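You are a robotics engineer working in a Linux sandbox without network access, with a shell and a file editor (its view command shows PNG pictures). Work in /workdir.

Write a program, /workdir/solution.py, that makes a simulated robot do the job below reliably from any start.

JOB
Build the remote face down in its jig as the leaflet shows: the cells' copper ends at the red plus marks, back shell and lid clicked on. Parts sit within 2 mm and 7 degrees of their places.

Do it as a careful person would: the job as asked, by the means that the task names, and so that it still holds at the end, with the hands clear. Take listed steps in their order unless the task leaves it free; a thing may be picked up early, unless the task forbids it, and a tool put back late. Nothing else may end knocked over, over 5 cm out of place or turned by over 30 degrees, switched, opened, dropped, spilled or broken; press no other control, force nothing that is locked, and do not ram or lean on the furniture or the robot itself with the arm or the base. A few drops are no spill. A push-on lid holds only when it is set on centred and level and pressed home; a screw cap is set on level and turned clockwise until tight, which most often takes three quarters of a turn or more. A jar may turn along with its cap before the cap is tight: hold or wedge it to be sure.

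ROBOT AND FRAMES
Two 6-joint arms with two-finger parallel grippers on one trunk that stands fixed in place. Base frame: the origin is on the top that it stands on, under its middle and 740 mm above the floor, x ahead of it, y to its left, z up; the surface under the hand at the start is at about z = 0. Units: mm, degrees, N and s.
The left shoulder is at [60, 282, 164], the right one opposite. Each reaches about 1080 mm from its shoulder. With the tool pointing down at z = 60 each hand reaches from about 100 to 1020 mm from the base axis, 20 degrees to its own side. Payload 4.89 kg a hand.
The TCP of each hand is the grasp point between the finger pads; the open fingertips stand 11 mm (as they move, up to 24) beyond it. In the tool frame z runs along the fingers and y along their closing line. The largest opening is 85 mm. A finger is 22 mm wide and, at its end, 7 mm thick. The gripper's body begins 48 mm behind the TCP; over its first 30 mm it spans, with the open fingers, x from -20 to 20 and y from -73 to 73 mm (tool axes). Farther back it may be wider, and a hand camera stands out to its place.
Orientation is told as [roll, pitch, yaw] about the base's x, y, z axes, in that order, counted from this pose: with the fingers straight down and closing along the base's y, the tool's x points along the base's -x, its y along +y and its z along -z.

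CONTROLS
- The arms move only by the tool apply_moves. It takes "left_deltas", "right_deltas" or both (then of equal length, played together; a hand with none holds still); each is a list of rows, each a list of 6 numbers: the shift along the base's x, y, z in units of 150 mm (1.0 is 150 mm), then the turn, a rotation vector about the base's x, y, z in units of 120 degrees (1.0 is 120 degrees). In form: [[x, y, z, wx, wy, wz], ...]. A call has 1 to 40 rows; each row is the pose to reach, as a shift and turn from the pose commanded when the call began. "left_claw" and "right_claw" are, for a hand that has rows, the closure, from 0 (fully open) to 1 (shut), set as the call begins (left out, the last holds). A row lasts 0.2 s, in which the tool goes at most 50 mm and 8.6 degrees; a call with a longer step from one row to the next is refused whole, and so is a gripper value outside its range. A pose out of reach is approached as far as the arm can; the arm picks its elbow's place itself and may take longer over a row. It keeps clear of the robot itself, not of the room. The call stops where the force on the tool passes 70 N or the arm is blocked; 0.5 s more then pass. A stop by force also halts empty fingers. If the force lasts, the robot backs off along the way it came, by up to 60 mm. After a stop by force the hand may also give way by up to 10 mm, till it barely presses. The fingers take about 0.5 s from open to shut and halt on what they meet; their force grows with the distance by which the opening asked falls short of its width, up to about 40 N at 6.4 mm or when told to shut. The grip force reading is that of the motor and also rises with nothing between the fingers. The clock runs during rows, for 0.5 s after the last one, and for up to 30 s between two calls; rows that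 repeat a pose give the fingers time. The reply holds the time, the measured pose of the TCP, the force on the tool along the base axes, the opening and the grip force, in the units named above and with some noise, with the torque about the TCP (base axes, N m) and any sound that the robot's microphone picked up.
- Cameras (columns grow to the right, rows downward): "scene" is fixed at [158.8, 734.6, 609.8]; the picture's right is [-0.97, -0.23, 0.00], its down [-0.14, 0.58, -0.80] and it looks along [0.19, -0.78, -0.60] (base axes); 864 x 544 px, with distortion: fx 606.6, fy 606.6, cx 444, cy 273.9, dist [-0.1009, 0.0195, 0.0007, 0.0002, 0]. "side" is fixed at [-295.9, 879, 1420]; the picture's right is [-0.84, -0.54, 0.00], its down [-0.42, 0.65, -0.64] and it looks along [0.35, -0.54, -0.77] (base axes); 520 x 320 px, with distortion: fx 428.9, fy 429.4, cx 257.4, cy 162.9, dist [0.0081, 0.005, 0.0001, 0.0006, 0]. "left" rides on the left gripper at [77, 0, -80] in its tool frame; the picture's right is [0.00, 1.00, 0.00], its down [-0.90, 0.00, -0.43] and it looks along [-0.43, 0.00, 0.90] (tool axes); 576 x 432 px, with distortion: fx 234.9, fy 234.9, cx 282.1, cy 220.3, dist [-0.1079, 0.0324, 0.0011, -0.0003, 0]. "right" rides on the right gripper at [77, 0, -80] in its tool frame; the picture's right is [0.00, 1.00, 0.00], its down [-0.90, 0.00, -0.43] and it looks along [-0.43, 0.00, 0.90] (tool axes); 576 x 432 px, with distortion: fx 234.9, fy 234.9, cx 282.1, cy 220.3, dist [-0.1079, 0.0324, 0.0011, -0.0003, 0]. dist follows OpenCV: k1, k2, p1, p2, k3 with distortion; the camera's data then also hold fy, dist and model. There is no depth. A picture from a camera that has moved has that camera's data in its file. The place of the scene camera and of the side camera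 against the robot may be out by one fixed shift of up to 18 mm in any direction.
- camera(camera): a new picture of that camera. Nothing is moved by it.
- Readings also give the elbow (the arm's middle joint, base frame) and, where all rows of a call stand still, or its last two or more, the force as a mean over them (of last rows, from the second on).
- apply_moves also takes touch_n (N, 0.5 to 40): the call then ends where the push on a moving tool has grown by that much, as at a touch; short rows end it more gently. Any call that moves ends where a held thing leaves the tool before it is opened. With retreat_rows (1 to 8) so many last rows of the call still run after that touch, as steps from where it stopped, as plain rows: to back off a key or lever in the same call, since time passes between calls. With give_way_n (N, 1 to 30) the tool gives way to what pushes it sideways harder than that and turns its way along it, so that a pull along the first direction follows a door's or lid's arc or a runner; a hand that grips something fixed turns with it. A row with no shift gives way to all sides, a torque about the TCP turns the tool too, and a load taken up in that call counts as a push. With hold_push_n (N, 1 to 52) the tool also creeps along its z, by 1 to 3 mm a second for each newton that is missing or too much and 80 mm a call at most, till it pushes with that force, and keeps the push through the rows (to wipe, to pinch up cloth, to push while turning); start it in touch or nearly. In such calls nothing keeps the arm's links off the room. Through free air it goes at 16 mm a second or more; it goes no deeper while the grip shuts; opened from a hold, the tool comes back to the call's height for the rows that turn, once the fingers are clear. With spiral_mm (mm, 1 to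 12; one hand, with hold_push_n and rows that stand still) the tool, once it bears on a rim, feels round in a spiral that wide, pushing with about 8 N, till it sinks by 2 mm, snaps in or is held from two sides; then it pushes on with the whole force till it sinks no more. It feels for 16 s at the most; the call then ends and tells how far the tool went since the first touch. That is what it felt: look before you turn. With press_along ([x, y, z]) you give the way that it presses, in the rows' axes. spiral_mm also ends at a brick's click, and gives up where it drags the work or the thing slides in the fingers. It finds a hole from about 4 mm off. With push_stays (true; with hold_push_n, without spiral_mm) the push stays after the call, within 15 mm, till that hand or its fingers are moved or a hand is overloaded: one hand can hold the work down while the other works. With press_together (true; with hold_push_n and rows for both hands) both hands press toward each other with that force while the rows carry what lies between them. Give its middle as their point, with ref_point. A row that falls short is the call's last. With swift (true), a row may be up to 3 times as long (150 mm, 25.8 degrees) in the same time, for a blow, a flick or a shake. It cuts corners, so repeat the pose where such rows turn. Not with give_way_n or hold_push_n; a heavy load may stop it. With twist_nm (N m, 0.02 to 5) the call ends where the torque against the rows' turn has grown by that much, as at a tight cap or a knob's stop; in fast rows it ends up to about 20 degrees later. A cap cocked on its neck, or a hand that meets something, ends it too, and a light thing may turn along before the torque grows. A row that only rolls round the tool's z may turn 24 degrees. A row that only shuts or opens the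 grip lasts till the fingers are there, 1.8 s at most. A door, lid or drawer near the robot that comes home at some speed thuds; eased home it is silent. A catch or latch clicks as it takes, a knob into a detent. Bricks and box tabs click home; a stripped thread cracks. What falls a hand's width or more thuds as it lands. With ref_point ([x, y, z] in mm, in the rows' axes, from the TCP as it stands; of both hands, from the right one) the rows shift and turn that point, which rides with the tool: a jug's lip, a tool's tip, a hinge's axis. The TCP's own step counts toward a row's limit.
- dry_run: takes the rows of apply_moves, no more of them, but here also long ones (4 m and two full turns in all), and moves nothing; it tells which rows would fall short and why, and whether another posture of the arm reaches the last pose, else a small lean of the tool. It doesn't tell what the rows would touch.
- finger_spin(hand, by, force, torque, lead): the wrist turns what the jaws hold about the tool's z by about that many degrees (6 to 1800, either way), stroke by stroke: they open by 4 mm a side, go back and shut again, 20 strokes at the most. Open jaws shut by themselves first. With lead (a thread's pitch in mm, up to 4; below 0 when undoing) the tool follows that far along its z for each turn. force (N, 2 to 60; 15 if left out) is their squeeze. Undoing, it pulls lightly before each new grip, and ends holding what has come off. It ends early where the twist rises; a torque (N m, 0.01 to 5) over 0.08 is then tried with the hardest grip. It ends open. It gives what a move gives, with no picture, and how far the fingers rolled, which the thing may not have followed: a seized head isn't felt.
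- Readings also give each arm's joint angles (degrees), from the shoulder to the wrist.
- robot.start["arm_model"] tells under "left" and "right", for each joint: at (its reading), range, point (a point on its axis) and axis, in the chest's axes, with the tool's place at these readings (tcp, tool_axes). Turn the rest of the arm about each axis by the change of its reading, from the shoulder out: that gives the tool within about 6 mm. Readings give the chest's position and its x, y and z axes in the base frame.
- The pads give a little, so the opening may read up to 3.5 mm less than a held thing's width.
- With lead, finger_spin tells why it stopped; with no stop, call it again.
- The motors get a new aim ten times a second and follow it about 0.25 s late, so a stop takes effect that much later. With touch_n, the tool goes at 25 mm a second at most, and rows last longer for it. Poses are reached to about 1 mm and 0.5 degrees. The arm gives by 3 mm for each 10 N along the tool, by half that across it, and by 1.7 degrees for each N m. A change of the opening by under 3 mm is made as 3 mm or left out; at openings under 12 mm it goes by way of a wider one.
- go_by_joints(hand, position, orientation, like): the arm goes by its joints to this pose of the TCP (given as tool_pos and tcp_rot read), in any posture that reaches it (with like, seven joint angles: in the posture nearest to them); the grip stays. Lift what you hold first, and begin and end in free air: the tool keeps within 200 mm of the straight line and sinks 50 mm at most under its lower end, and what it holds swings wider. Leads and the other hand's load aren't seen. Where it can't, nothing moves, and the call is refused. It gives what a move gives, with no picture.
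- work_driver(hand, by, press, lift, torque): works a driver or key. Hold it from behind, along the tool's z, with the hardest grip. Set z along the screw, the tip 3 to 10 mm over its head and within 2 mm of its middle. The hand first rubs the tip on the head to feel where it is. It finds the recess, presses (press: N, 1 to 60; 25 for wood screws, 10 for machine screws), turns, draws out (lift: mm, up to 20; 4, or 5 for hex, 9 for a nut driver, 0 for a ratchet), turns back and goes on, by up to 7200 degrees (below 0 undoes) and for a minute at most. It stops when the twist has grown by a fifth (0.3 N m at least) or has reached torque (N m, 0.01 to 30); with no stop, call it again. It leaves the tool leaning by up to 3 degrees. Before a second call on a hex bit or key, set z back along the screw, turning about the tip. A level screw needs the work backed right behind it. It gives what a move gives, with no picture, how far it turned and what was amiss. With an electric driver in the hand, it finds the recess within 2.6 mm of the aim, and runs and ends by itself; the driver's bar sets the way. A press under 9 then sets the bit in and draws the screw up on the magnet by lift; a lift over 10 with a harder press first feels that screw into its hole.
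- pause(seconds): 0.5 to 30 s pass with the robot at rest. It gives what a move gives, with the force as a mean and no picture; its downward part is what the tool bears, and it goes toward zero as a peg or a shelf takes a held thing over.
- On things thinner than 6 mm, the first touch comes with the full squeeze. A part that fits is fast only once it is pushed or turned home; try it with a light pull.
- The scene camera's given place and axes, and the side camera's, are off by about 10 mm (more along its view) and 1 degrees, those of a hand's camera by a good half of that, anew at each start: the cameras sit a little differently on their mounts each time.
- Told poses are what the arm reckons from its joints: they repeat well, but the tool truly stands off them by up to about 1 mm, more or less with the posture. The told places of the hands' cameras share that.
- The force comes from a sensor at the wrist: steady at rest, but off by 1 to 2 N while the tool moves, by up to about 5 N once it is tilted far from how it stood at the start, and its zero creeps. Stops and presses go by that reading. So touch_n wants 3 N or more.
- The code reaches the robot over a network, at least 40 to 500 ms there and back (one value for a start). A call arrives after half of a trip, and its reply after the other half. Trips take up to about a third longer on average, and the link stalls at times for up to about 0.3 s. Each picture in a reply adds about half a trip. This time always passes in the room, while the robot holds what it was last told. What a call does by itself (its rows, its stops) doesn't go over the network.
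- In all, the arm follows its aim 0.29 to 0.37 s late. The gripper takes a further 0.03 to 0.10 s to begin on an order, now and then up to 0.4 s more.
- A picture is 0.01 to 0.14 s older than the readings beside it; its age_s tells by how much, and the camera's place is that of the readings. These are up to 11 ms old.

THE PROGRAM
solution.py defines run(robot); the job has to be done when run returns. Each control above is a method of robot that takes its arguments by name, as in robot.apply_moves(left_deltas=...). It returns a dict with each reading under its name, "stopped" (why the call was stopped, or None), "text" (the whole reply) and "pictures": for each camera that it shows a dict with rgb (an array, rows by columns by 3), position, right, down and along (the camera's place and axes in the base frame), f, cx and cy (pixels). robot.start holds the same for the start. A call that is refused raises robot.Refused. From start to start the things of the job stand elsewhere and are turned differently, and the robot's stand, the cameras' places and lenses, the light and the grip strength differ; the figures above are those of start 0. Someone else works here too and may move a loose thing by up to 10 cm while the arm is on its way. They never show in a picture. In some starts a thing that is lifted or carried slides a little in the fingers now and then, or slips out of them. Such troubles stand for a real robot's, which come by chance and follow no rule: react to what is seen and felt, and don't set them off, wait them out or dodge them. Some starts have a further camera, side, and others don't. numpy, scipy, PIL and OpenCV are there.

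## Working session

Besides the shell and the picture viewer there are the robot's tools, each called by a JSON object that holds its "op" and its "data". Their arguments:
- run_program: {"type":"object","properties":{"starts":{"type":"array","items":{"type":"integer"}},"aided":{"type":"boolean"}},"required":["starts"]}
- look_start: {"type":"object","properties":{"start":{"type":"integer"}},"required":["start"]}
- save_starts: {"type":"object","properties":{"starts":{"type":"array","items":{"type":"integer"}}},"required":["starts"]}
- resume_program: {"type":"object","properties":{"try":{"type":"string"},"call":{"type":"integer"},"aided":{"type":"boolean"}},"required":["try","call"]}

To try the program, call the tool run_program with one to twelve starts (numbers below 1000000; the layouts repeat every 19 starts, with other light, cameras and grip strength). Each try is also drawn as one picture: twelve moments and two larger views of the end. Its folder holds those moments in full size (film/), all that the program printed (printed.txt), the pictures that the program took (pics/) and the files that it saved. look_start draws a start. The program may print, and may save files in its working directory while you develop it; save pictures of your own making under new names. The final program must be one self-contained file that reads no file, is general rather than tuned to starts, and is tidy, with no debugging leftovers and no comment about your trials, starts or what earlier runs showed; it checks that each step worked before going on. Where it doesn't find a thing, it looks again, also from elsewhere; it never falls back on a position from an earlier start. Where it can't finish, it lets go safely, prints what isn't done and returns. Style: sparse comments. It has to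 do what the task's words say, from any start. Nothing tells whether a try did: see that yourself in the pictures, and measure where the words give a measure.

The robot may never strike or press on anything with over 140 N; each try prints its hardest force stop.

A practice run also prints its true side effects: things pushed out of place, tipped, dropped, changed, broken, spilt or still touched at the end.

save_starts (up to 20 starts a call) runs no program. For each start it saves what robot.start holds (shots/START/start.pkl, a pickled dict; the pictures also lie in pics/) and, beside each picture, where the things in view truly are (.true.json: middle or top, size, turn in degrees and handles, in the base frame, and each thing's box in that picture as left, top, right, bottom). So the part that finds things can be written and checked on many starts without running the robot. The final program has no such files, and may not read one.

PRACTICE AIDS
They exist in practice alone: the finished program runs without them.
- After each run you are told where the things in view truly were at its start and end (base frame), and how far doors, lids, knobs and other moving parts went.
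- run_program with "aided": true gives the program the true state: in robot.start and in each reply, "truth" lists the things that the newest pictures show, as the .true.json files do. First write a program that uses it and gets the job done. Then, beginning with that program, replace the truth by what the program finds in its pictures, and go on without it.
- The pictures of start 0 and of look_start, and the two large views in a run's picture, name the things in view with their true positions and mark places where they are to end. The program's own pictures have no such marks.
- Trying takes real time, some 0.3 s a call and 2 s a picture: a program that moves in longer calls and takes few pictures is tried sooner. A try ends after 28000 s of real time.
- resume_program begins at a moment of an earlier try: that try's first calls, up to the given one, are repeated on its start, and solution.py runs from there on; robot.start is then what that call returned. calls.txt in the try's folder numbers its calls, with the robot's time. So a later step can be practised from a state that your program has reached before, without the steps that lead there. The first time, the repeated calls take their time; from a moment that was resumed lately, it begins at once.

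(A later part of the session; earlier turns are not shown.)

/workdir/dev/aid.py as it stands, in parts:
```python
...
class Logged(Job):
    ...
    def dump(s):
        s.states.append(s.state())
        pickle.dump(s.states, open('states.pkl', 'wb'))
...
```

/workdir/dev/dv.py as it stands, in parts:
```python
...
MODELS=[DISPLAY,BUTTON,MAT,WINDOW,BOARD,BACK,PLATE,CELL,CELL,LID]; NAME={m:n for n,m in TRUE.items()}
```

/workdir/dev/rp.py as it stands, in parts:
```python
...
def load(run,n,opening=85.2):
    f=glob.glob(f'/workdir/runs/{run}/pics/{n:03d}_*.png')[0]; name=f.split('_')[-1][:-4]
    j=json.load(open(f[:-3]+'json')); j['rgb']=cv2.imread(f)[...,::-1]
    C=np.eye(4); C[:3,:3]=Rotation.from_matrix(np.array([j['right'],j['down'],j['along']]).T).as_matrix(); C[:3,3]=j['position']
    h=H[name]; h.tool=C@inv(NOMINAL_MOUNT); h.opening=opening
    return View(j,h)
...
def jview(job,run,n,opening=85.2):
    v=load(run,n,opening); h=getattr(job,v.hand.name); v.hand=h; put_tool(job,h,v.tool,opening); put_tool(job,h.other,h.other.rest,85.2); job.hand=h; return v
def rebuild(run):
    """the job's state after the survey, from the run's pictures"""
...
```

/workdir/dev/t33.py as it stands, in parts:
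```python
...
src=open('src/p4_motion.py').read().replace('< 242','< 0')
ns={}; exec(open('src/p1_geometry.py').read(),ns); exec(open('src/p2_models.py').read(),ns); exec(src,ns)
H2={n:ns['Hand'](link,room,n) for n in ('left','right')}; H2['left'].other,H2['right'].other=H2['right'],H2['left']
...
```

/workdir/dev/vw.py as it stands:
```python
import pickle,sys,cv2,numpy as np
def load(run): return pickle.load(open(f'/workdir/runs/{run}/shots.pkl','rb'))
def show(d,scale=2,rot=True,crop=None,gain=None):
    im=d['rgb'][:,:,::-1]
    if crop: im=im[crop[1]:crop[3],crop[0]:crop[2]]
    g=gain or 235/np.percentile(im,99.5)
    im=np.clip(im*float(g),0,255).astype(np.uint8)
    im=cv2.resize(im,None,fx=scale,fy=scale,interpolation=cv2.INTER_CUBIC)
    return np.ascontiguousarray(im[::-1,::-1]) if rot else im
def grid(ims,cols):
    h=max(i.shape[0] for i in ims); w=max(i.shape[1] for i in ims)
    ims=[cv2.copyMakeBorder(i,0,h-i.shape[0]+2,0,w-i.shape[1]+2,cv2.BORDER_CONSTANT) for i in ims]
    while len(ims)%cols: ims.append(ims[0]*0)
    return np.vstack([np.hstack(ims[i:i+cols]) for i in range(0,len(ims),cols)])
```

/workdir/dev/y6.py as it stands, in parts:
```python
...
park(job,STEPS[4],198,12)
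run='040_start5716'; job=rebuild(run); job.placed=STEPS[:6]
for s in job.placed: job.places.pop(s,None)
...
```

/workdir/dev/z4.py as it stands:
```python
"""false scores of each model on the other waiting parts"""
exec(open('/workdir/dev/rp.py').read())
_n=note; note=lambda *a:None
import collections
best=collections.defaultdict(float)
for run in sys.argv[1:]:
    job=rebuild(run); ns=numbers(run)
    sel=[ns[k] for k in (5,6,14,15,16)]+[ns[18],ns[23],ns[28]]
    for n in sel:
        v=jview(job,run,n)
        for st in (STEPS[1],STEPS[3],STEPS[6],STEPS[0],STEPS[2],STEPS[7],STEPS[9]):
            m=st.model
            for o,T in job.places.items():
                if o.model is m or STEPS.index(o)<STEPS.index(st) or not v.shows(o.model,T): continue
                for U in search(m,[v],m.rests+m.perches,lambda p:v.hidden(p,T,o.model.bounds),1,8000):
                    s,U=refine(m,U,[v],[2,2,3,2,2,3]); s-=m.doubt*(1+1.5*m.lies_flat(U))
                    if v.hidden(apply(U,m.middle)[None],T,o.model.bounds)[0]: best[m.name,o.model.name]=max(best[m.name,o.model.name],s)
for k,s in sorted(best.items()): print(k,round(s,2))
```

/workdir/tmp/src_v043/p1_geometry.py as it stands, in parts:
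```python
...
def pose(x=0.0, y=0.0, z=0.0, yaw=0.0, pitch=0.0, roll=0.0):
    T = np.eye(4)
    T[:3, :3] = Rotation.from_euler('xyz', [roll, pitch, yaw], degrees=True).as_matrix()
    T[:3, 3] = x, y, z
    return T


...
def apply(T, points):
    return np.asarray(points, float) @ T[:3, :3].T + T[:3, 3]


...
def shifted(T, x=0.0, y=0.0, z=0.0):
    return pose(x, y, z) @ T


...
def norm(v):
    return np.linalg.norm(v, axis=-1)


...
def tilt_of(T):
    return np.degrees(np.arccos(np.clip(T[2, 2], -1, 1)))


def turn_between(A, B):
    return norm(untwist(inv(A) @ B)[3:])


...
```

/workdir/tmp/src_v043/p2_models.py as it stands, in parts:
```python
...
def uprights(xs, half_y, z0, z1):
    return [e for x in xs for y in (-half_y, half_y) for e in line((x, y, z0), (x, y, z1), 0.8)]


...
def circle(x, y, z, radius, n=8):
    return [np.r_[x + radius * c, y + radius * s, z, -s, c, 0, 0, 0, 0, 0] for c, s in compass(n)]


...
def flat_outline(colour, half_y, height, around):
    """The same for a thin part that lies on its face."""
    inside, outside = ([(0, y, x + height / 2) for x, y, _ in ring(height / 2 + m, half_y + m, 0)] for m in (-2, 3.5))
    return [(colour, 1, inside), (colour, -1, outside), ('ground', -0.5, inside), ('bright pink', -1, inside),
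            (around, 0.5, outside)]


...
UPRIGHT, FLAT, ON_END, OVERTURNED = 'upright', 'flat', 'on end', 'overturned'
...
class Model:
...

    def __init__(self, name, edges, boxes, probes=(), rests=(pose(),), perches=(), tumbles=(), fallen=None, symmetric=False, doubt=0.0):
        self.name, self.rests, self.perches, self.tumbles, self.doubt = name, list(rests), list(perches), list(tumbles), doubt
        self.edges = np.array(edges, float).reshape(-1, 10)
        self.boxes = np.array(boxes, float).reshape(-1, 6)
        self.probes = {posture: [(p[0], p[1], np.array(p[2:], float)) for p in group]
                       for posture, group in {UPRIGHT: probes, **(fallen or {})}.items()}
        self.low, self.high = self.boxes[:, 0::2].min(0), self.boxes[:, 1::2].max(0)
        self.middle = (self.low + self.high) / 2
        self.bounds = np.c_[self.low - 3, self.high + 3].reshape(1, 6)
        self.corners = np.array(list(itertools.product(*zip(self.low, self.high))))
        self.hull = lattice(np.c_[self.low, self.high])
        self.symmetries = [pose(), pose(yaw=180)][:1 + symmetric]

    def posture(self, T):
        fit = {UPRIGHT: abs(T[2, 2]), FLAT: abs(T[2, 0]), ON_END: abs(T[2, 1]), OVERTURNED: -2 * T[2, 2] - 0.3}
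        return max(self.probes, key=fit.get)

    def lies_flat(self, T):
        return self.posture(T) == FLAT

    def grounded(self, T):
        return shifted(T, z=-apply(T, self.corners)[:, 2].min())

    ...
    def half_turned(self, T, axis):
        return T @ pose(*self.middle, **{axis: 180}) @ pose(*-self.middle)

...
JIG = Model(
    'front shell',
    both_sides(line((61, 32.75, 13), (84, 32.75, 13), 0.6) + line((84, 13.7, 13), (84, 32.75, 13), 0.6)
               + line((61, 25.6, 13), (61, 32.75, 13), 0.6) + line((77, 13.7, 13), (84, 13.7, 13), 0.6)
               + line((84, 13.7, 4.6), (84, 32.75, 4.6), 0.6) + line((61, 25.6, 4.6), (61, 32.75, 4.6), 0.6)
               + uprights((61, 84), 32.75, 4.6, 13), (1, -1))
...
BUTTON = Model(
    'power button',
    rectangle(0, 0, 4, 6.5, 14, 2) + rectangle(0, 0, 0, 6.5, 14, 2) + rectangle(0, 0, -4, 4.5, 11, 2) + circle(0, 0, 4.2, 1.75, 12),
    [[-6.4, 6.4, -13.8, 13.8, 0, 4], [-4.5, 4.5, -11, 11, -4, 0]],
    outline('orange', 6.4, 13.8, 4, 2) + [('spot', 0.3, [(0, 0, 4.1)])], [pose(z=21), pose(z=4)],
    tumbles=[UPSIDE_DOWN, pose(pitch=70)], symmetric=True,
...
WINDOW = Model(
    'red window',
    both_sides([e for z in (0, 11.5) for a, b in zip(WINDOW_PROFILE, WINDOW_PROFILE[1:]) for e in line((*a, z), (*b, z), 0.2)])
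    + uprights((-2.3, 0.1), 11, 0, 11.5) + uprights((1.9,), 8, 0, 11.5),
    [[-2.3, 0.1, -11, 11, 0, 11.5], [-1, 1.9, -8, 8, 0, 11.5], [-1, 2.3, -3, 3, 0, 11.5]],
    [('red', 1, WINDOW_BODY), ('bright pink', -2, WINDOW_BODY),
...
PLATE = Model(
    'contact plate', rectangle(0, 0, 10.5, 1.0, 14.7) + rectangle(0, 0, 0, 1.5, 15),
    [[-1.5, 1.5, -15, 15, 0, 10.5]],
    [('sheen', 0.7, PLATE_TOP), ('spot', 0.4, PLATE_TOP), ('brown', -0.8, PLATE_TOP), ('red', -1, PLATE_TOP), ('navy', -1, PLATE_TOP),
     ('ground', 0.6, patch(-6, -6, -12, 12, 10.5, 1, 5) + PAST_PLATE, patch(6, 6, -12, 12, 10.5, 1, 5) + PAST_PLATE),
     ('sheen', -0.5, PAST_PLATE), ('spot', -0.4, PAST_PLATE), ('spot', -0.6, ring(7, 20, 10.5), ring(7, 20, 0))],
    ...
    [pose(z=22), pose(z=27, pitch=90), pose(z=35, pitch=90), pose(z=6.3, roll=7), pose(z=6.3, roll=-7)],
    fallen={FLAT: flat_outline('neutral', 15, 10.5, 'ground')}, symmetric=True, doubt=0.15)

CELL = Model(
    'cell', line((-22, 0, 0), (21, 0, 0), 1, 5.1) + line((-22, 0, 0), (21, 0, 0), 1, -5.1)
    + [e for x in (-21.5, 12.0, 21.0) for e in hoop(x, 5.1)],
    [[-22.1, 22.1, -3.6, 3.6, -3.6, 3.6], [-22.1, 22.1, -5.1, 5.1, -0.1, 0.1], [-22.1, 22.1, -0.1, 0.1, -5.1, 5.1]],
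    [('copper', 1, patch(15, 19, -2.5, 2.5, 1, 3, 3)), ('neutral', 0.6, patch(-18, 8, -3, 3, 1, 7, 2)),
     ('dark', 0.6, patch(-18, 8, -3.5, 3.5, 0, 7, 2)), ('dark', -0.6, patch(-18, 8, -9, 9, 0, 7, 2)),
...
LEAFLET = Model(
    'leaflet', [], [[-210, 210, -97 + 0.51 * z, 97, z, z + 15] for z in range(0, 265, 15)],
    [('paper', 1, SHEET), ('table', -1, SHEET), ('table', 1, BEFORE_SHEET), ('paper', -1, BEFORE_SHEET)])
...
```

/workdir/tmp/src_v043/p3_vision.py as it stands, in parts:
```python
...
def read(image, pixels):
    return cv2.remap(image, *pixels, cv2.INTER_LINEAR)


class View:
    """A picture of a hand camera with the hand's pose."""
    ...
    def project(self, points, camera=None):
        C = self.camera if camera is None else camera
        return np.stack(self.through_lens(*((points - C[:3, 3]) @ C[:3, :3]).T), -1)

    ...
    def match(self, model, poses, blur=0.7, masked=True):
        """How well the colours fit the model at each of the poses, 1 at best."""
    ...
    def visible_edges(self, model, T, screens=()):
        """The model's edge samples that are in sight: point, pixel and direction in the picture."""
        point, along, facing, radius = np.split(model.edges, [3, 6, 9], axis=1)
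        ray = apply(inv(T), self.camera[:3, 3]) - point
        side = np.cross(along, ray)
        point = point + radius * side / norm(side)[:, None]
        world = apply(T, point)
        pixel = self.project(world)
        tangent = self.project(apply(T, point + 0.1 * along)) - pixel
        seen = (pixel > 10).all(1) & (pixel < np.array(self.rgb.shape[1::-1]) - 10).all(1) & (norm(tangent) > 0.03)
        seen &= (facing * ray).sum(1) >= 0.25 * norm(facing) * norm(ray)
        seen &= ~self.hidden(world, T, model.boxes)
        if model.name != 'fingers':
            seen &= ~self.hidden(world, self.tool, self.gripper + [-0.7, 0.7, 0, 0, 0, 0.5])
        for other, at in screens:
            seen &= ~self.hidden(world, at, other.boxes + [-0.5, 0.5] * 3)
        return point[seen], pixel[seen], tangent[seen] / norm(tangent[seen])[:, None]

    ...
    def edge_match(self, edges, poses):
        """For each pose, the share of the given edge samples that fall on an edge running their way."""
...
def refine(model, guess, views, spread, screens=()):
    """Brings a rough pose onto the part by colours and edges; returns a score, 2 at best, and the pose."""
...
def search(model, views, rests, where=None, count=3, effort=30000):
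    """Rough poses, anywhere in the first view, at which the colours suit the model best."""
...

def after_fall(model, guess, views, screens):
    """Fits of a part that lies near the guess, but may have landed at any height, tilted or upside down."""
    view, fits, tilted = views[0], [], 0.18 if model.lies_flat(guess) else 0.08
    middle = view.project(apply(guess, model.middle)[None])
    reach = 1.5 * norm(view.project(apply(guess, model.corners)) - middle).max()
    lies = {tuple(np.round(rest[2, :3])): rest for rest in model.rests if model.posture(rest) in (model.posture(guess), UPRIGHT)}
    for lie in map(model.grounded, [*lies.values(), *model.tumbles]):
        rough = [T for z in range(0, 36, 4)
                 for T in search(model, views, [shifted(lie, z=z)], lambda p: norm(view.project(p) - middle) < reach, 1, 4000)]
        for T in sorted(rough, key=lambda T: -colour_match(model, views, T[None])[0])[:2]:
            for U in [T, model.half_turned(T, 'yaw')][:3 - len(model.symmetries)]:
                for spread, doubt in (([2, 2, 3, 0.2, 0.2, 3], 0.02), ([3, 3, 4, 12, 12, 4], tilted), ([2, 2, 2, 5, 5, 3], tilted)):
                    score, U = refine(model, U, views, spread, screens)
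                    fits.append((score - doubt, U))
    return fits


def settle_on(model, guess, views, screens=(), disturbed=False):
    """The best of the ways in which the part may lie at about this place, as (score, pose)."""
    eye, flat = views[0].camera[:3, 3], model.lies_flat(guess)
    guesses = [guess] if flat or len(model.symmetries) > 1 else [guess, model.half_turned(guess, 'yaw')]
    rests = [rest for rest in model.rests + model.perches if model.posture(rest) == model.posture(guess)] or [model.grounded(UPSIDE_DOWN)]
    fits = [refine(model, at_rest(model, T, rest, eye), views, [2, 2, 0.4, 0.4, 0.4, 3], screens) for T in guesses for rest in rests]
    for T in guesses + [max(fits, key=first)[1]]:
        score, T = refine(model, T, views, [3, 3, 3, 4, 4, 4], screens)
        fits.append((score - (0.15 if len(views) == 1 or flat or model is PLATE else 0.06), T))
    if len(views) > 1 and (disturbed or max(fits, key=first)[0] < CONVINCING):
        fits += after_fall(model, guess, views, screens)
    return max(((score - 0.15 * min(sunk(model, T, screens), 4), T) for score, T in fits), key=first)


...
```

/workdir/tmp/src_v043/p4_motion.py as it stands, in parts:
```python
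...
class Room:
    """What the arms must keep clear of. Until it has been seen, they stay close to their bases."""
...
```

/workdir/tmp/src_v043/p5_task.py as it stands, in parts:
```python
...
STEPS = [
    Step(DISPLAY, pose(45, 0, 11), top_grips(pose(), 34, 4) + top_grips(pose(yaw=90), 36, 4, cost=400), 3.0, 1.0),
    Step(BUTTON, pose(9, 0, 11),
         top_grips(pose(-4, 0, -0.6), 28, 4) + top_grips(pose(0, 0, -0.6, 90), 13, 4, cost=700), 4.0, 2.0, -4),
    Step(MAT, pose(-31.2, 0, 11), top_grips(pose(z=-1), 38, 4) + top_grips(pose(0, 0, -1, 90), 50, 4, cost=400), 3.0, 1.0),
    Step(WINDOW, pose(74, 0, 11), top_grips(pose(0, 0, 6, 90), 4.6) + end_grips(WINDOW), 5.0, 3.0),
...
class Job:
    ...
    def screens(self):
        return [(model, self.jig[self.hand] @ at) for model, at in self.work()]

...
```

```bash
cd /workdir; cat > dev/z5.py <<'E'
"""collects episodes of fallen parts"""
import sys; sys.path.insert(0,'/workdir/dev')
from dv import *
import glob
eps=[]
for run in sorted(os.path.basename(r) for r in glob.glob('/workdir/runs/037_*')+glob.glob('/workdir/runs/042_*')+glob.glob('/workdir/runs/022_*')):
    if not os.path.exists(f'/workdir/runs/{run}/shots.pkl'): continue
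    D=pickle.load(open(f'/workdir/runs/{run}/shots.pkl','rb'))
    if 'state' not in D: continue
    cur=None; troubled=-1
    for s in D['shots']:
        k=s['step']
        if k>9: break
        if s['tag']=='trouble': troubled=k
        if troubled!=k or s['tag'] not in ('aside','hover'): continue
        c=[t for t in s['truth'] if t['name']==NAME[MODELS[k]]]
        if not c: continue
        t=min(c,key=lambda t:norm(np.array(t['centre'])-s['tool'][:3,3]))
        if norm(np.array(t['centre'])[:2]-s['tool'][:2,3])>60: continue
        key=(k,tuple(t['centre']),t['yaw'],t['tilt'])
        if cur is None or cur['key']!=key:
            cur=dict(key=key,run=run,shots=[],mounts=D['mounts'],jig=D['jig'],room=D['state']['room']); eps.append(cur)
        if len(cur['shots'])<6 and all(norm(o['tool'][:3,3]-s['tool'][:3,3])>5 or turn_between(o['tool'],s['tool'])>10 for o in cur['shots']):
            cur['shots'].append({k:s[k] for k in ('picture','name','tool','opening','tag','call','places')})
eps=[e for e in eps if len(e['shots'])>1]
for i,e in enumerate(eps): print(i,e['run'],MODELS[e['key'][0]].name,e['key'][1:],[(s['name'][0],s['tag'][0],s['call']) for s in e['shots']])
pickle.dump(eps,open('/workdir/tmp/eps.pkl','wb'))
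E
python dev/z5.py; ls -la tmp/eps.pkl; cat tmp/z4.txt
```

```text
0 037_start1900 display ((285.0, -88.0, 16.0), -94.0, 7) [('l', 'a', 77), ('l', 'h', 80)]
1 037_start1900 display ((285.0, -88.0, 16.0), -94.0, 6) [('l', 'a', 89), ('l', 'h', 92)]
2 037_start1900 display ((282.0, -87.0, 17.0), -89.0, 23) [('l', 'a', 102), ('l', 'h', 105)]
3 037_start1900 display ((283.0, -86.0, 16.0), -91.0, 0) [('l', 'a', 115), ('l', 'h', 118)]
4 037_start1900 key mat ((275.0, 6.0, 17.0), -86.0, 8) [('r', 'a', 176), ('r', 'h', 179)]
5 037_start1900 key mat ((280.0, 5.0, 18.0), -86.0, 8) [('r', 'a', 189), ('r', 'h', 192)]
6 037_start1900 cell ((299.0, 0.0, 29.0), -14.0, 114) [('l', 'a', 338), ('l', 'h', 341), ('l', 'h', 344), ('l', 'h', 347)]
7 037_start1900 battery lid ((286.0, -3.0, 33.0), -91.0, 11) [('r', 'a', 432), ('r', 'h', 435)]
8 037_start1901 display ((189.0, 225.0, 19.0), -101.0, 0) [('r', 'a', 78), ('r', 'h', 81)]
9 037_start1901 display ((276.0, -84.0, 17.0), -108.0, 21) [('r', 'a', 97), ('r', 'h', 100), ('r', 'h', 103)]
10 037_start1901 power button ((280.0, -37.0, 15.0), -95.0, 0) [('r', 'a', 143), ('r', 'h', 146)]
11 037_start1901 key mat ((280.0, -6.0, 17.0), -89.0, 7) [('r', 'a', 186), ('r', 'h', 189)]
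12 037_start1901 red window ((337.0, -121.0, 2.0), -75.0, 90) [('r', 'a', 229), ('r', 'h', 232)]
13 037_start1901 circuit board ((280.0, -33.0, 24.0), -84.0, 5) [('l', 'a', 289), ('l', 'h', 292)]
14 037_start1901 back shell ((312.0, -59.0, 20.0), -87.0, 22) [('l', 'h', 338), ('l', 'h', 341)]
15 037_start1902 power button ((282.0, -56.0, 15.0), -70.0, 0) [('l', 'a', 101), ('l', 'h', 104)]
16 037_start1902 power button ((283.0, -59.0, 15.0), -71.0, 0) [('l', 'a', 114), ('l', 'h', 117)]
17 037_start1902 key mat ((277.0, -12.0, 14.0), -90.0, 0) [('l', 'a', 160), ('l', 'h', 163)]
18 037_start1902 red window ((266.0, -104.0, 22.0), -92.0, 0) [('r', 'a', 201), ('r', 'h', 204), ('r', 'h', 208)]
19 037_start1902 back shell ((282.0, -50.0, 28.0), -91.0, 2) [('r', 'a', 272), ('r', 'h', 275)]
20 037_start1902 contact plate ((333.0, 30.0, 2.0), -72.0, 90) [('r', 'a', 326), ('r', 'h', 329)]
21 037_start1904 red window ((298.0, -111.0, 22.0), -95.0, 1) [('r', 'a', 150), ('r', 'h', 153), ('r', 'h', 156)]
22 037_start1904 circuit board ((278.0, -45.0, 21.0), -91.0, 0) [('r', 'a', 196), ('r', 'h', 199)]
23 037_start1904 cell ((311.0, -8.0, 10.0), -92.0, 10) [('r', 'a', 286), ('r', 'h', 289), ('l', 'a', 411), ('r', 'h', 525), ('l', 'h', 609)]
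24 037_start1905 display ((279.0, 24.0, 18.0), -103.0, 17) [('r', 'a', 78), ('r', 'h', 82)]
25 037_start1905 power button ((411.0, -64.0, 4.0), 45.0, 0) [('r', 'a', 144), ('r', 'h', 147)]
26 037_start1905 key mat ((266.0, 237.0, 21.0), -106.0, 23) [('r', 'a', 184), ('r', 'h', 187)]
27 037_start1905 red window ((263.0, -15.0, 22.0), -88.0, 0) [('r', 'a', 229), ('r', 'h', 232)]
28 037_start1905 circuit board ((282.0, 58.0, 24.0), -89.0, 4) [('r', 'a', 272), ('r', 'h', 275)]
29 037_start1905 back shell ((297.0, 55.0, 28.0), -84.0, 25) [('r', 'a', 315), ('r', 'h', 318), ('r', 'h', 321)]
30 037_start1906 display ((231.0, -91.0, 15.0), -93.0, 5) [('l', 'a', 77), ('l', 'h', 80), ('l', 'h', 83), ('r', 'a', 93), ('r', 'h', 96)]
31 037_start1906 display ((229.0, -91.0, 15.0), -93.0, 5) [('r', 'a', 106), ('r', 'h', 109)]
32 037_start1906 power button ((272.0, -36.0, 4.0), 11.0, 0) [('r', 'a', 149), ('r', 'h', 153), ('r', 'a', 162), ('r', 'a', 174), ('r', 'h', 177)]
33 037_start1906 power button ((314.0, -53.0, 4.0), 11.0, 0) [('r', 'a', 187), ('r', 'h', 190)]
34 037_start1906 key mat ((223.0, 15.0, 20.0), -92.0, 9) [('r', 'a', 230), ('r', 'h', 233)]
35 037_start1906 red window ((230.0, -121.0, 20.0), -90.0, 19) [('r', 'a', 273), ('r', 'h', 276), ('r', 'h', 279), ('r', 'h', 282), ('r', 'h', 286)]
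36 037_start1906 circuit board ((283.0, -37.0, 8.0), -97.0, 6) [('r', 'a', 326), ('r', 'h', 329)]
37 037_start1906 back shell ((244.0, -57.0, 24.0), -90.0, 18) [('r', 'a', 369), ('r', 'h', 372)]
38 037_start1907 power button ((282.0, -52.0, 15.0), -73.0, 13) [('r', 'a', 102), ('r', 'h', 105), ('r', 'a', 115), ('r', 'h', 118)]
39 037_start1907 red window ((290.0, -142.0, 8.0), -55.0, 78) [('r', 'a', 175), ('r', 'h', 178), ('r', 'a', 185), ('r', 'a', 195), ('r', 'h', 198)]
40 037_start1907 red window ((296.0, -156.0, 5.0), -90.0, 74) [('r', 'a', 211), ('r', 'h', 214), ('r', 'a', 223), ('r', 'h', 230), ('r', 'h', 236)]
41 037_start1907 red window ((299.0, -194.0, 2.0), -58.0, 90) [('r', 'a', 249), ('r', 'h', 252)]
42 037_start1907 back shell ((315.0, -51.0, 19.0), -91.0, 24) [('l', 'a', 344), ('l', 'h', 347)]
43 037_start1907 back shell ((313.0, -50.0, 19.0), -89.0, 23) [('l', 'a', 370), ('l', 'h', 373), ('l', 'h', 376)]
44 037_start1907 contact plate ((329.0, 52.0, 2.0), 79.0, 90) [('l', 'a', 428), ('l', 'a', 438), ('l', 'h', 441)]
45 037_start1907 contact plate ((361.0, 82.0, 2.0), 78.0, 90) [('l', 'a', 451), ('l', 'h', 454)]
46 037_start1911 red window ((268.0, -51.0, 18.0), -130.0, 90) [('l', 'a', 151), ('r', 'a', 192), ('r', 'h', 195), ('r', 'a', 424)]
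47 042_start5710 display ((318.0, 68.0, 9.0), -79.0, 5) [('l', 'a', 73), ('l', 'h', 76)]
48 042_start5710 display ((316.0, 66.0, 9.0), -79.0, 4) [('l', 'a', 90), ('l', 'h', 92), ('l', 'a', 101), ('l', 'h', 103)]
49 042_start5710 display ((324.0, 62.0, 5.0), -80.0, 10) [('l', 'a', 114), ('l', 'h', 117)]
50 042_start5710 red window ((434.0, 30.0, 6.0), -91.0, 0) [('l', 'a', 204), ('l', 'h', 206)]
51 042_start5710 circuit board ((405.0, 31.0, 9.0), -86.0, 4) [('l', 'a', 247), ('l', 'h', 249)]
52 042_start5710 back shell ((405.0, 32.0, 15.0), -92.0, 10) [('l', 'a', 290), ('l', 'h', 292)]
53 042_start5711 display ((376.0, 90.0, 2.0), -90.0, 0) [('l', 'a', 78), ('l', 'h', 80)]
54 042_start5711 power button ((406.0, 90.0, 4.0), -89.0, 0) [('l', 'a', 121), ('l', 'h', 123)]
55 042_start5711 key mat ((375.0, 90.0, 3.0), -90.0, 0) [('l', 'a', 164), ('l', 'h', 166)]
56 042_start5711 red window ((435.0, 90.0, 6.0), -90.0, 0) [('l', 'a', 212), ('l', 'h', 214)]
57 042_start5713 power button ((213.0, 134.0, 12.0), 0.0, 180) [('l', 'h', 101), ('r', 'a', 106), ('r', 'h', 108)]
58 042_start5713 power button ((356.0, -86.0, 4.0), 171.0, 180) [('r', 'a', 124), ('r', 'h', 127), ('r', 'h', 130)]
59 042_start5713 power button ((368.0, -77.0, 7.0), 168.0, 90) [('r', 'a', 146), ('r', 'h', 149), ('r', 'h', 153), ('r', 'h', 157)]
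60 042_start5713 power button ((226.0, -5.0, 15.0), 91.0, 180) [('r', 'a', 183), ('r', 'h', 185), ('r', 'h', 188)]
61 042_start5713 power button ((218.0, 0.0, 15.0), 90.0, 180) [('r', 'a', 199), ('r', 'h', 203), ('r', 'h', 206)]
62 042_start5713 power button ((376.0, -78.0, 4.0), -2.0, 0) [('r', 'a', 222), ('r', 'h', 225)]
63 042_start5715 circuit board ((376.0, 89.0, 5.0), -90.0, 0) [('r', 'a', 178), ('r', 'h', 180)]
64 042_start5715 back shell ((376.0, 90.0, 11.0), -90.0, 0) [('r', 'a', 221), ('r', 'h', 223)]
65 042_start5715 contact plate ((405.0, 91.0, 5.0), 90.0, 0) [('r', 'a', 270), ('r', 'h', 272), ('r', 'h', 275)]
66 042_start5716 contact plate ((284.0, -443.0, 7.0), -85.0, 92) [('l', 'a', 217), ('l', 'h', 220)]
67 042_start5716 contact plate ((328.0, -443.0, 6.0), -89.0, 90) [('l', 'a', 232), ('l', 'h', 235)]
68 042_start5716 contact plate ((327.0, -445.0, 6.0), -89.0, 90) [('l', 'a', 261), ('r', 'a', 266), ('r', 'h', 269), ('r', 'a', 284), ('r', 'h', 287)]
69 042_start5716 contact plate ((328.0, -445.0, 6.0), -88.0, 90) [('r', 'a', 307), ('r', 'h', 310), ('r', 'h', 313)]
70 042_start5716 contact plate ((329.0, -447.0, 2.0), 3.0, 90) [('r', 'a', 333), ('l', 'a', 338), ('r', 'h', 346)]
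71 042_start5716 contact plate ((317.0, -477.0, 2.0), 3.0, 90) [('r', 'a', 359), ('r', 'h', 366)]
72 042_start5718 contact plate ((376.0, 90.0, 5.0), 90.0, 0) [('r', 'a', 226), ('r', 'h', 228)]
73 042_start5718 cell ((376.0, 89.0, 5.0), -150.0, 11) [('r', 'a', 270), ('r', 'h', 272)]
74 042_start5718 battery lid ((375.0, -30.0, 6.0), -180.0, 0) [('r', 'a', 348), ('r', 'h', 350)]
-rw-r--r-- 1 agent agent 145029642 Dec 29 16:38 tmp/eps.pkl
```

```bash
cd /workdir; sleep 60; cat tmp/z4.txt; pgrep -fa z4.py
```

```text
5859 timeout 900 python dev/z4.py 043_start7609 043_start7618 043_start7600 043_start7602 043_start7604 043_start7613
```

```bash
cd /workdir; python - <<'E'
import re
def sub(f,a,b):
    s=open(f).read(); assert s.count(a)==1,(f,a,s.count(a)); open(f,'w').write(s.replace(a,b))
m='src/p2_models.py'; v='src/p3_vision.py'
sub(m,"""    def __init__(self, name, edges, boxes, probes=(), rests=(pose(),), perches=(), tumbles=(), fallen=None, symmetric=False, doubt=0.0):
        self.name, self.rests, self.perches, self.tumbles, self.doubt = name, list(rests), list(perches), list(tumbles), doubt
        self.edges = np.array(edges, float).reshape(-1, 10)
""","""    def __init__(self, name, edges, boxes, probes=(), rests=(pose(),), perches=(), tumbles=(), fallen=None, flat_edges=(),
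                 symmetric=False, doubt=0.0):
        self.name, self.rests, self.perches, self.tumbles, self.doubt = name, list(rests), list(perches), list(tumbles), doubt
        self.edges, self.flat_edges = (np.array(e, float).reshape(-1, 10) for e in (edges, [*edges, *flat_edges]))
""")
sub(m,"fallen={FLAT: flat_outline('neutral', 15, 10.5, 'ground')}, symmetric=True, doubt=0.15)",
      "fallen={FLAT: flat_outline('neutral', 15, 10.5, 'ground')}, flat_edges=uprights((-1.5, 1.5), 15, 0, 10.5) * 2,\n    symmetric=True, doubt=0.15)")
sub(v,"np.split(model.edges, [3, 6, 9], axis=1)","np.split(model.flat_edges if model.lies_flat(T) else model.edges, [3, 6, 9], axis=1)")
E
cat > dev/zb.py <<'E'
"""benchmark helpers: episodes of fallen parts"""
exec(open('/workdir/dev/rp.py').read())
import time
class EH:
    def __init__(s,name,mount,room): s.name,s.mount,s.room=name,mount,room
def episodes():
    for i,e in enumerate(pickle.load(open('/workdir/tmp/eps.pkl','rb'))):
        r=e['room']; room=Room([np.array([60,420.]),np.array([60,-420.])]); room.left,room.right,room.front=r[:3]; room.leaflet=np.array(r[3]); room.leaflet_boxes=LEAFLET.boxes
        name=max(('left','right'),key=lambda n:sum(s['name']==n for s in e['shots']))
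        h=EH(name,e['mounts'][name],room); V=[]
        for s in sorted(e['shots'],key=lambda s:s['tag']):
            if s['name']==name: h.tool,h.opening=s['tool'],s['opening']; V.append(View(s['picture'],h))
        k=e['key'][0]; jig=e['jig'][name]
        if len(V)>1: yield i,STEPS[k].model,V[:3],[(JIG,jig)]+[(s.model,jig@s.seat) for s in STEPS[:k]],np.array(e['key'][1]),e['key'][3]
    global note
    note=lambda *a:None
    for i,run,k,ns,c,tilt in ((100,'043_start7618',6,((251,85.2),(679,85.2),(257,19)),(259,-107,5),90),(101,'043_start7618',6,((336,85.2),(562,85.2),(565,19)),(259,-107,5),90),
            (102,'043_start7618',6,((251,85.2),(254,19)),(259,-107,5),90),(103,'043_start7609',1,((137,85.2),(156,85.2),(162,29)),(259,277.5,12),180),
            (104,'043_start7609',1,((174,85.2),(185,85.2),(178,29)),(259,277.5,12),180),(105,'043_start7609',1,((200,85.2),(203,29)),(300,261,12),180),
            (106,'043_start7618',6,((233,85.2),(235,19),(239,19)),(254,-110,12),7),(107,'040_start5716',6,((361,85.2),(364,46)),(282,-440,6),90)):
        job=rebuild(run); job.placed=STEPS[:k]; V=[jview(job,run,n,o) for n,o in ns]
        yield i,STEPS[k].model,V,job.screens(),np.array(c,float),tilt
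def sheet(ims,out,n=6):
    while len(ims)%n: ims.append(ims[0]*0)
    cv2.imwrite(out,np.vstack([np.hstack(ims[i:i+n]) for i in range(0,len(ims),n)]))
def crop(v,model,T,c,label):
    p=v.project(np.array([c],float))[0]; half=int(max(30,0.75*norm(v.project(apply(T,model.corners))-v.project(apply(T,model.middle)[None])).max()*1.8))
    k=130/half; M=np.array([[k,0,130-k*p[0]],[0,k,130-k*p[1]]]); im=cv2.warpAffine(v.rgb[:,:,::-1],M,(260,260),flags=cv2.INTER_CUBIC)
    im=np.clip(im*235/max(np.percentile(im,99.5),40),0,255).astype(np.uint8).copy()
    for q in v.visible_edges(model,T)[1]: cv2.circle(im,tuple(np.round(q*k+M[:,2]).astype(int).tolist()),1,(0,255,255),-1)
    cv2.putText(im,label,(3,14),0,0.5,(255,255,255),1); return im
E
cat tmp/z4.txt
```

```text
(no output)
```

```bash
cd /workdir; python - <<'E'
v='src/p3_vision.py'; s=open(v).read()
a=s.index('def after_fall'); b=s.index('def settle_on')
s=s[:a]+'''def after_fall(model, guess, views, screens):
    """Fits of a part that lies near the guess, but may have landed at any height, tilted, flat or upside down."""
    middle, reach, fits = apply(guess, model.middle), 25 + norm(model.high - model.middle), []

    def promise(T):
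        return sum(view.match(model, T[None])[0] + view.edge_match(view.visible_edges(model, T, screens), T[None])[0] for view in views)
    lies = {tuple(np.round(rest[2, :3])): rest for rest in model.rests[::-1]}
    for lie in map(model.grounded, [*lies.values(), *model.tumbles]):
        tilted = 0.15 if model.lies_flat(lie) else 0.08
        rough = [T for z in range(0, 36, 4)
                 for T in search(model, views, [shifted(lie, z=z)], lambda p: norm((p - middle)[:, :2]) < reach, 2, 4000)]
        for T in sorted(rough, key=promise)[-3:]:
            for U in [T, model.half_turned(T, 'yaw')][:3 - len(model.symmetries)]:
                for spread, doubt in (([2, 2, 3, 0.2, 0.2, 3], 0.02), ([3, 3, 4, 12, 12, 4], tilted), ([2, 2, 2, 5, 5, 3], tilted)):
                    score, U = refine(model, U, views, spread, screens)
                    fits.append((score - doubt, U))
    return fits


'''+s[b:]
open(v,'w').write(s)
E
cat > dev/z6.py <<'E'
exec(open('/workdir/dev/zb.py').read())
sel=eval(sys.argv[1]); ims=[]
for i,m,V,screens,c,tilt in episodes():
    if not sel(i,m): continue
    rng=np.random.default_rng(i); a=rng.uniform(0,6.28)
    guess=m.grounded(pose(c[0]+12*np.cos(a),c[1]+12*np.sin(a),0,rng.uniform(-180,180)))
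    t=time.time(); s,T=settle_on(m,guess,V,screens,True); e=apply(T,m.middle)-c
    print(i,m.name,len(V),f'score {s:.2f} err {norm(e):.1f}',e,f'tilt {tilt_of(T):.0f}/{tilt}',m.posture(T),f'{time.time()-t:.0f}s','  BAD' if norm(e)>3 else '',flush=True)
    ims+=[crop(v,m,T,c,f'{i} {s:.2f}') for v in V[:2]]
sheet(ims,sys.argv[2],8)
E
cat tmp/z4.txt; OMP_NUM_THREADS=1 timeout 560 python dev/z6.py "lambda i,m: m is PLATE or i in (23,46,103,104,105)" tmp/m.png; cat tmp/z4.txt
```

```text
right [10, 12, 15, 18, 22, 25, 28, 32, 35] 0.8286026771351951
left [40, 43, 45, 48, 52, 55, 58, 62, 65] 0.8144011878075982
right [10, 13, 15, 18, 22, 25, 28, 32, 35] 0.7786965424373498
left [40, 43, 45, 48, 52, 55, 58, 62, 65] 0.7898431047312812
right [10, 13, 15, 18, 22, 25, 29, 32, 36] 0.7377157950245087
left [41, 44, 46, 49, 53, 56, 60, 63, 67] 0.8062777412473017
right [10, 12, 15, 18, 22, 25, 28, 32, 35] 0.7586013063318436
left [40, 43, 45, 48, 52, 55, 58, 62, 65] 0.7122677448474827
('contact plate', 'battery lid') 0.65
('contact plate', 'cell') 1.27
('display', 'back shell') 0.72
('key mat', 'back shell') 0.98
('key mat', 'cell') 0.65
('key mat', 'circuit board') 0.48
('key mat', 'contact plate') 0.43
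('power button', 'cell') 0.97
('power button', 'red window') 0.62
('red window', 'back shell') 0.91
('red window', 'cell') 0.87
20 contact plate 2 score 1.69 err 0.7 [ 0.57 -0.45  0.16] tilt 90/90 flat 4s 
23 cell 3 score 0.57 err 15.5 [ -5.95 -11.14   8.98] tilt 0/10 upright 3s   BAD
44 contact plate 3 score 1.36 err 1.1 [ 0.73  0.2  -0.8 ] tilt 90/90 flat 5s 
45 contact plate 2 score 1.63 err 1.7 [ 0.74  0.   -1.49] tilt 90/90 flat 3s 
46 red window 3 score 1.55 err 0.8 [ 0.2  -0.77  0.17] tilt 90/90 flat 11s 
65 contact plate 3 score 1.54 err 0.4 [-0.11 -0.35  0.24] tilt 0/0 upright 5s 
66 contact plate 2 score 1.45 err 1.2 [-0.7  -0.   -0.93] tilt 87/92 flat 4s 
67 contact plate 2 score 1.59 err 0.9 [-0.53 -0.5  -0.48] tilt 90/90 flat 3s 
68 contact plate 3 score 1.43 err 0.7 [ 0.55  0.39 -0.28] tilt 91/90 flat 6s 
69 contact plate 3 score 1.45 err 0.4 [-0.23 -0.35 -0.03] tilt 90/90 flat 6s 
70 contact plate 2 score 1.40 err 2.2 [-1.27 -0.6   1.74] tilt 90/90 flat 3s 
71 contact plate 2 score 1.63 err 0.2 [-0.17  0.    0.12] tilt 90/90 flat 3s 
72 contact plate 2 score 1.58 err 0.7 [-0.29  0.41 -0.52] tilt 0/0 upright 3s 
100 contact plate 3 score 1.23 err 1.2 [ 1.09  0.13 -0.53] tilt 70/90 flat 6s 
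101 contact plate 3 score 1.15 err 0.9 [-0.38  0.63  0.57] tilt 65/90 flat 6s 
102 contact plate 2 score 1.09 err 1.5 [ 1.34  0.09 -0.74] tilt 68/90 flat 3s 
103 power button 3 score 1.46 err 1.7 [-1.25  1.04 -0.52] tilt 169/180 overturned 5s 
104 power button 3 score 1.43 err 0.9 [ 0.52 -0.36  0.6 ] tilt 180/180 overturned 5s 
105 power button 2 score 1.40 err 1.1 [1.05 0.01 0.23] tilt 180/180 overturned 3s 
106 contact plate 3 score 1.30 err 0.8 [ 0.59 -0.46 -0.08] tilt 6/7 upright 5s 
107 contact plate 2 score 1.52 err 3.3 [ 0.45 -3.16 -0.73] tilt 85/90 flat 3s   BAD
right [10, 12, 15, 18, 22, 25, 28, 32, 35] 0.8286026771351951
left [40, 43, 45, 48, 52, 55, 58, 62, 65] 0.8144011878075982
right [10, 13, 15, 18, 22, 25, 28, 32, 35] 0.7786965424373498
left [40, 43, 45, 48, 52, 55, 58, 62, 65] 0.7898431047312812
right [10, 13, 15, 18, 22, 25, 29, 32, 36] 0.7377157950245087
left [41, 44, 46, 49, 53, 56, 60, 63, 67] 0.8062777412473017
right [10, 12, 15, 18, 22, 25, 28, 32, 35] 0.7586013063318436
left [40, 43, 45, 48, 52, 55, 58, 62, 65] 0.7122677448474827
('contact plate', 'battery lid') 0.65
('contact plate', 'cell') 1.27
('display', 'back shell') 0.72
('key mat', 'back shell') 0.98
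('key mat', 'cell') 0.65
('key mat', 'circuit board') 0.48
('key mat', 'contact plate') 0.43
('power button', 'cell') 0.97
('power button', 'red window') 0.62
('red window', 'back shell') 0.91
('red window', 'cell') 0.87
```

```bash
cd /workdir; (OMP_NUM_THREADS=1 timeout 560 python dev/z6.py "lambda i,m: m in (BUTTON,WINDOW,CELL,LID,DISPLAY,MAT) and i<100 and i not in (23,46)" tmp/m2.png > tmp/z6b.txt &); cat > dev/z7.py <<'E'
exec(open('/workdir/dev/zb.py').read())
ims=[]
for i,m,V,screens,c,tilt in episodes():
    if i not in (0,4,6,7,13,15,19,23,25,29,32,35,39,46,47,57,60,65,73,100,103,105,107): continue
    out=[]
    for o in (PLATE,WINDOW,BUTTON,CELL):
        if o is m or any(s[0] is o for s in screens): continue
        s,T=settle_on(o,o.grounded(pose(c[0],c[1])),V,screens,True); out.append(f'{o.name} {s:.2f} {o.posture(T)}')
        if s>0.95: ims+=[crop(v,o,T,apply(T,o.middle),f'{i} {o.name[:9]} {s:.2f}') for v in V[:2]]
    print(i,m.name,len(V),out,flush=True)
sheet(ims,'tmp/m3.png',6)
E
OMP_NUM_THREADS=1 timeout 560 python dev/z7.py; cat tmp/z6b.txt
```

```text
0 display 2 ['contact plate 0.73 flat', 'red window 0.70 flat', 'power button 0.48 upright', 'cell 0.53 upright']
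4 key mat 2 ['contact plate 1.02 flat', 'red window 0.51 upright', 'cell 0.62 upright']
6 cell 3 []
7 battery lid 2 []
13 circuit board 2 ['contact plate 0.66 upright', 'cell 0.31 upright']
15 power button 2 ['contact plate 0.93 upright', 'red window 0.89 on end', 'cell 0.92 upright']
19 back shell 2 ['contact plate 0.90 flat', 'cell 0.45 upright']
23 cell 3 []
25 power button 2 ['contact plate 0.35 upright', 'red window 0.39 upright', 'cell 0.70 upright']
29 back shell 3 ['contact plate 0.70 flat', 'cell 0.39 upright']
32 power button 3 ['contact plate 0.76 flat', 'red window 0.51 upright', 'cell 0.92 upright']
35 red window 3 ['contact plate 1.21 flat', 'cell 0.78 upright']
39 red window 3 ['contact plate 1.19 flat', 'cell 0.44 upright']
46 red window 3 ['contact plate 0.72 flat', 'cell 0.83 upright']
47 display 2 ['contact plate 0.97 flat', 'red window 0.57 flat', 'power button 0.36 upright', 'cell 0.48 upright']
57 power button 2 ['contact plate 1.14 flat', 'red window 0.53 upright', 'cell 0.73 upright']
60 power button 3 ['contact plate 0.44 flat', 'red window 0.71 flat', 'cell 0.88 upright']
65 contact plate 3 ['cell 0.36 upright']
73 cell 2 []
100 contact plate 3 ['cell 0.54 upright']
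103 power button 3 ['contact plate 1.03 flat', 'red window 0.48 upright', 'cell 0.81 upright']
105 power button 2 ['contact plate 0.68 upright', 'red window 0.48 upright', 'cell 0.82 upright']
107 contact plate 2 ['cell 1.63 upright']
0 display 2 score 1.19 err 0.6 [ 0.19 -0.54 -0.04] tilt 9/7 upright 3s 
1 display 2 score 1.26 err 2.7 [ 0.2  -0.6   2.62] tilt 0/6 upright 3s 
2 display 2 score 1.21 err 1.7 [-0.13 -1.5   0.89] tilt 22/23 upright 3s 
3 display 2 score 1.37 err 1.2 [ 0.05 -0.72  0.89] tilt 0/0 upright 3s 
4 key mat 2 score 1.19 err 1.2 [0.38 0.44 1.1 ] tilt 8/8 upright 2s 
5 key mat 2 score 0.87 err 9.1 [-6.46  6.43  0.43] tilt 7/8 upright 2s   BAD
6 cell 3 score 1.49 err 0.6 [ 0.45  0.34 -0.26] tilt 15/114 upright 3s 
7 battery lid 2 score 1.36 err 0.5 [-0.02  0.35 -0.41] tilt 12/11 upright 6s 
8 display 2 score 1.64 err 0.6 [-0.08  0.14  0.57] tilt 0/0 upright 2s 
9 display 3 score 1.26 err 0.9 [-0.08 -0.69 -0.61] tilt 21/21 upright 3s 
10 power button 2 score 1.70 err 0.9 [-0.24 -0.09 -0.84] tilt 0/0 upright 3s 
11 key mat 2 score 0.89 err 8.9 [ 6.1  -6.26 -1.38] tilt 7/7 upright 1s   BAD
12 red window 2 score 1.79 err 0.5 [ 0.4  -0.26  0.26] tilt 90/90 flat 5s 
15 power button 2 score 1.74 err 0.8 [ 0.06  0.16 -0.82] tilt 0/0 upright 3s 
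16 power button 2 score 1.75 err 0.8 [-0.15  0.65 -0.49] tilt 0/0 upright 3s 
17 key mat 2 score 0.83 err 8.6 [5.8  6.28 0.6 ] tilt 0/0 upright 2s   BAD
18 red window 3 score 1.67 err 0.7 [ 0.54 -0.05  0.4 ] tilt 0/0 upright 10s 
21 red window 3 score 1.53 err 1.3 [1.16 0.34 0.4 ] tilt 0/1 upright 11s 
24 display 2 score 1.34 err 0.5 [ 0.09 -0.5  -0.07] tilt 18/17 upright 3s 
25 power button 2 score 1.66 err 0.8 [-0.04 -0.07 -0.85] tilt 0/0 upright 3s 
26 key mat 2 score 1.64 err 0.8 [ 0.21 -0.02 -0.73] tilt 23/23 upright 2s 
27 red window 2 score 1.66 err 0.6 [ 0.52  0.23 -0.05] tilt 0/0 upright 6s 
30 display 3 score 1.17 err 2.2 [ 0.24 -0.69  2.03] tilt 12/5 upright 4s 
31 display 2 score 1.33 err 0.6 [-0.46  0.15 -0.35] tilt 5/5 upright 2s 
32 power button 3 score 1.76 err 0.8 [ 0.04  0.23 -0.73] tilt 0/0 upright 5s 
33 power button 2 score 1.75 err 1.0 [-0.    0.17 -1.01] tilt 0/0 upright 3s 
34 key mat 2 score 1.44 err 0.5 [ 0.17 -0.22  0.4 ] tilt 9/9 upright 2s 
```

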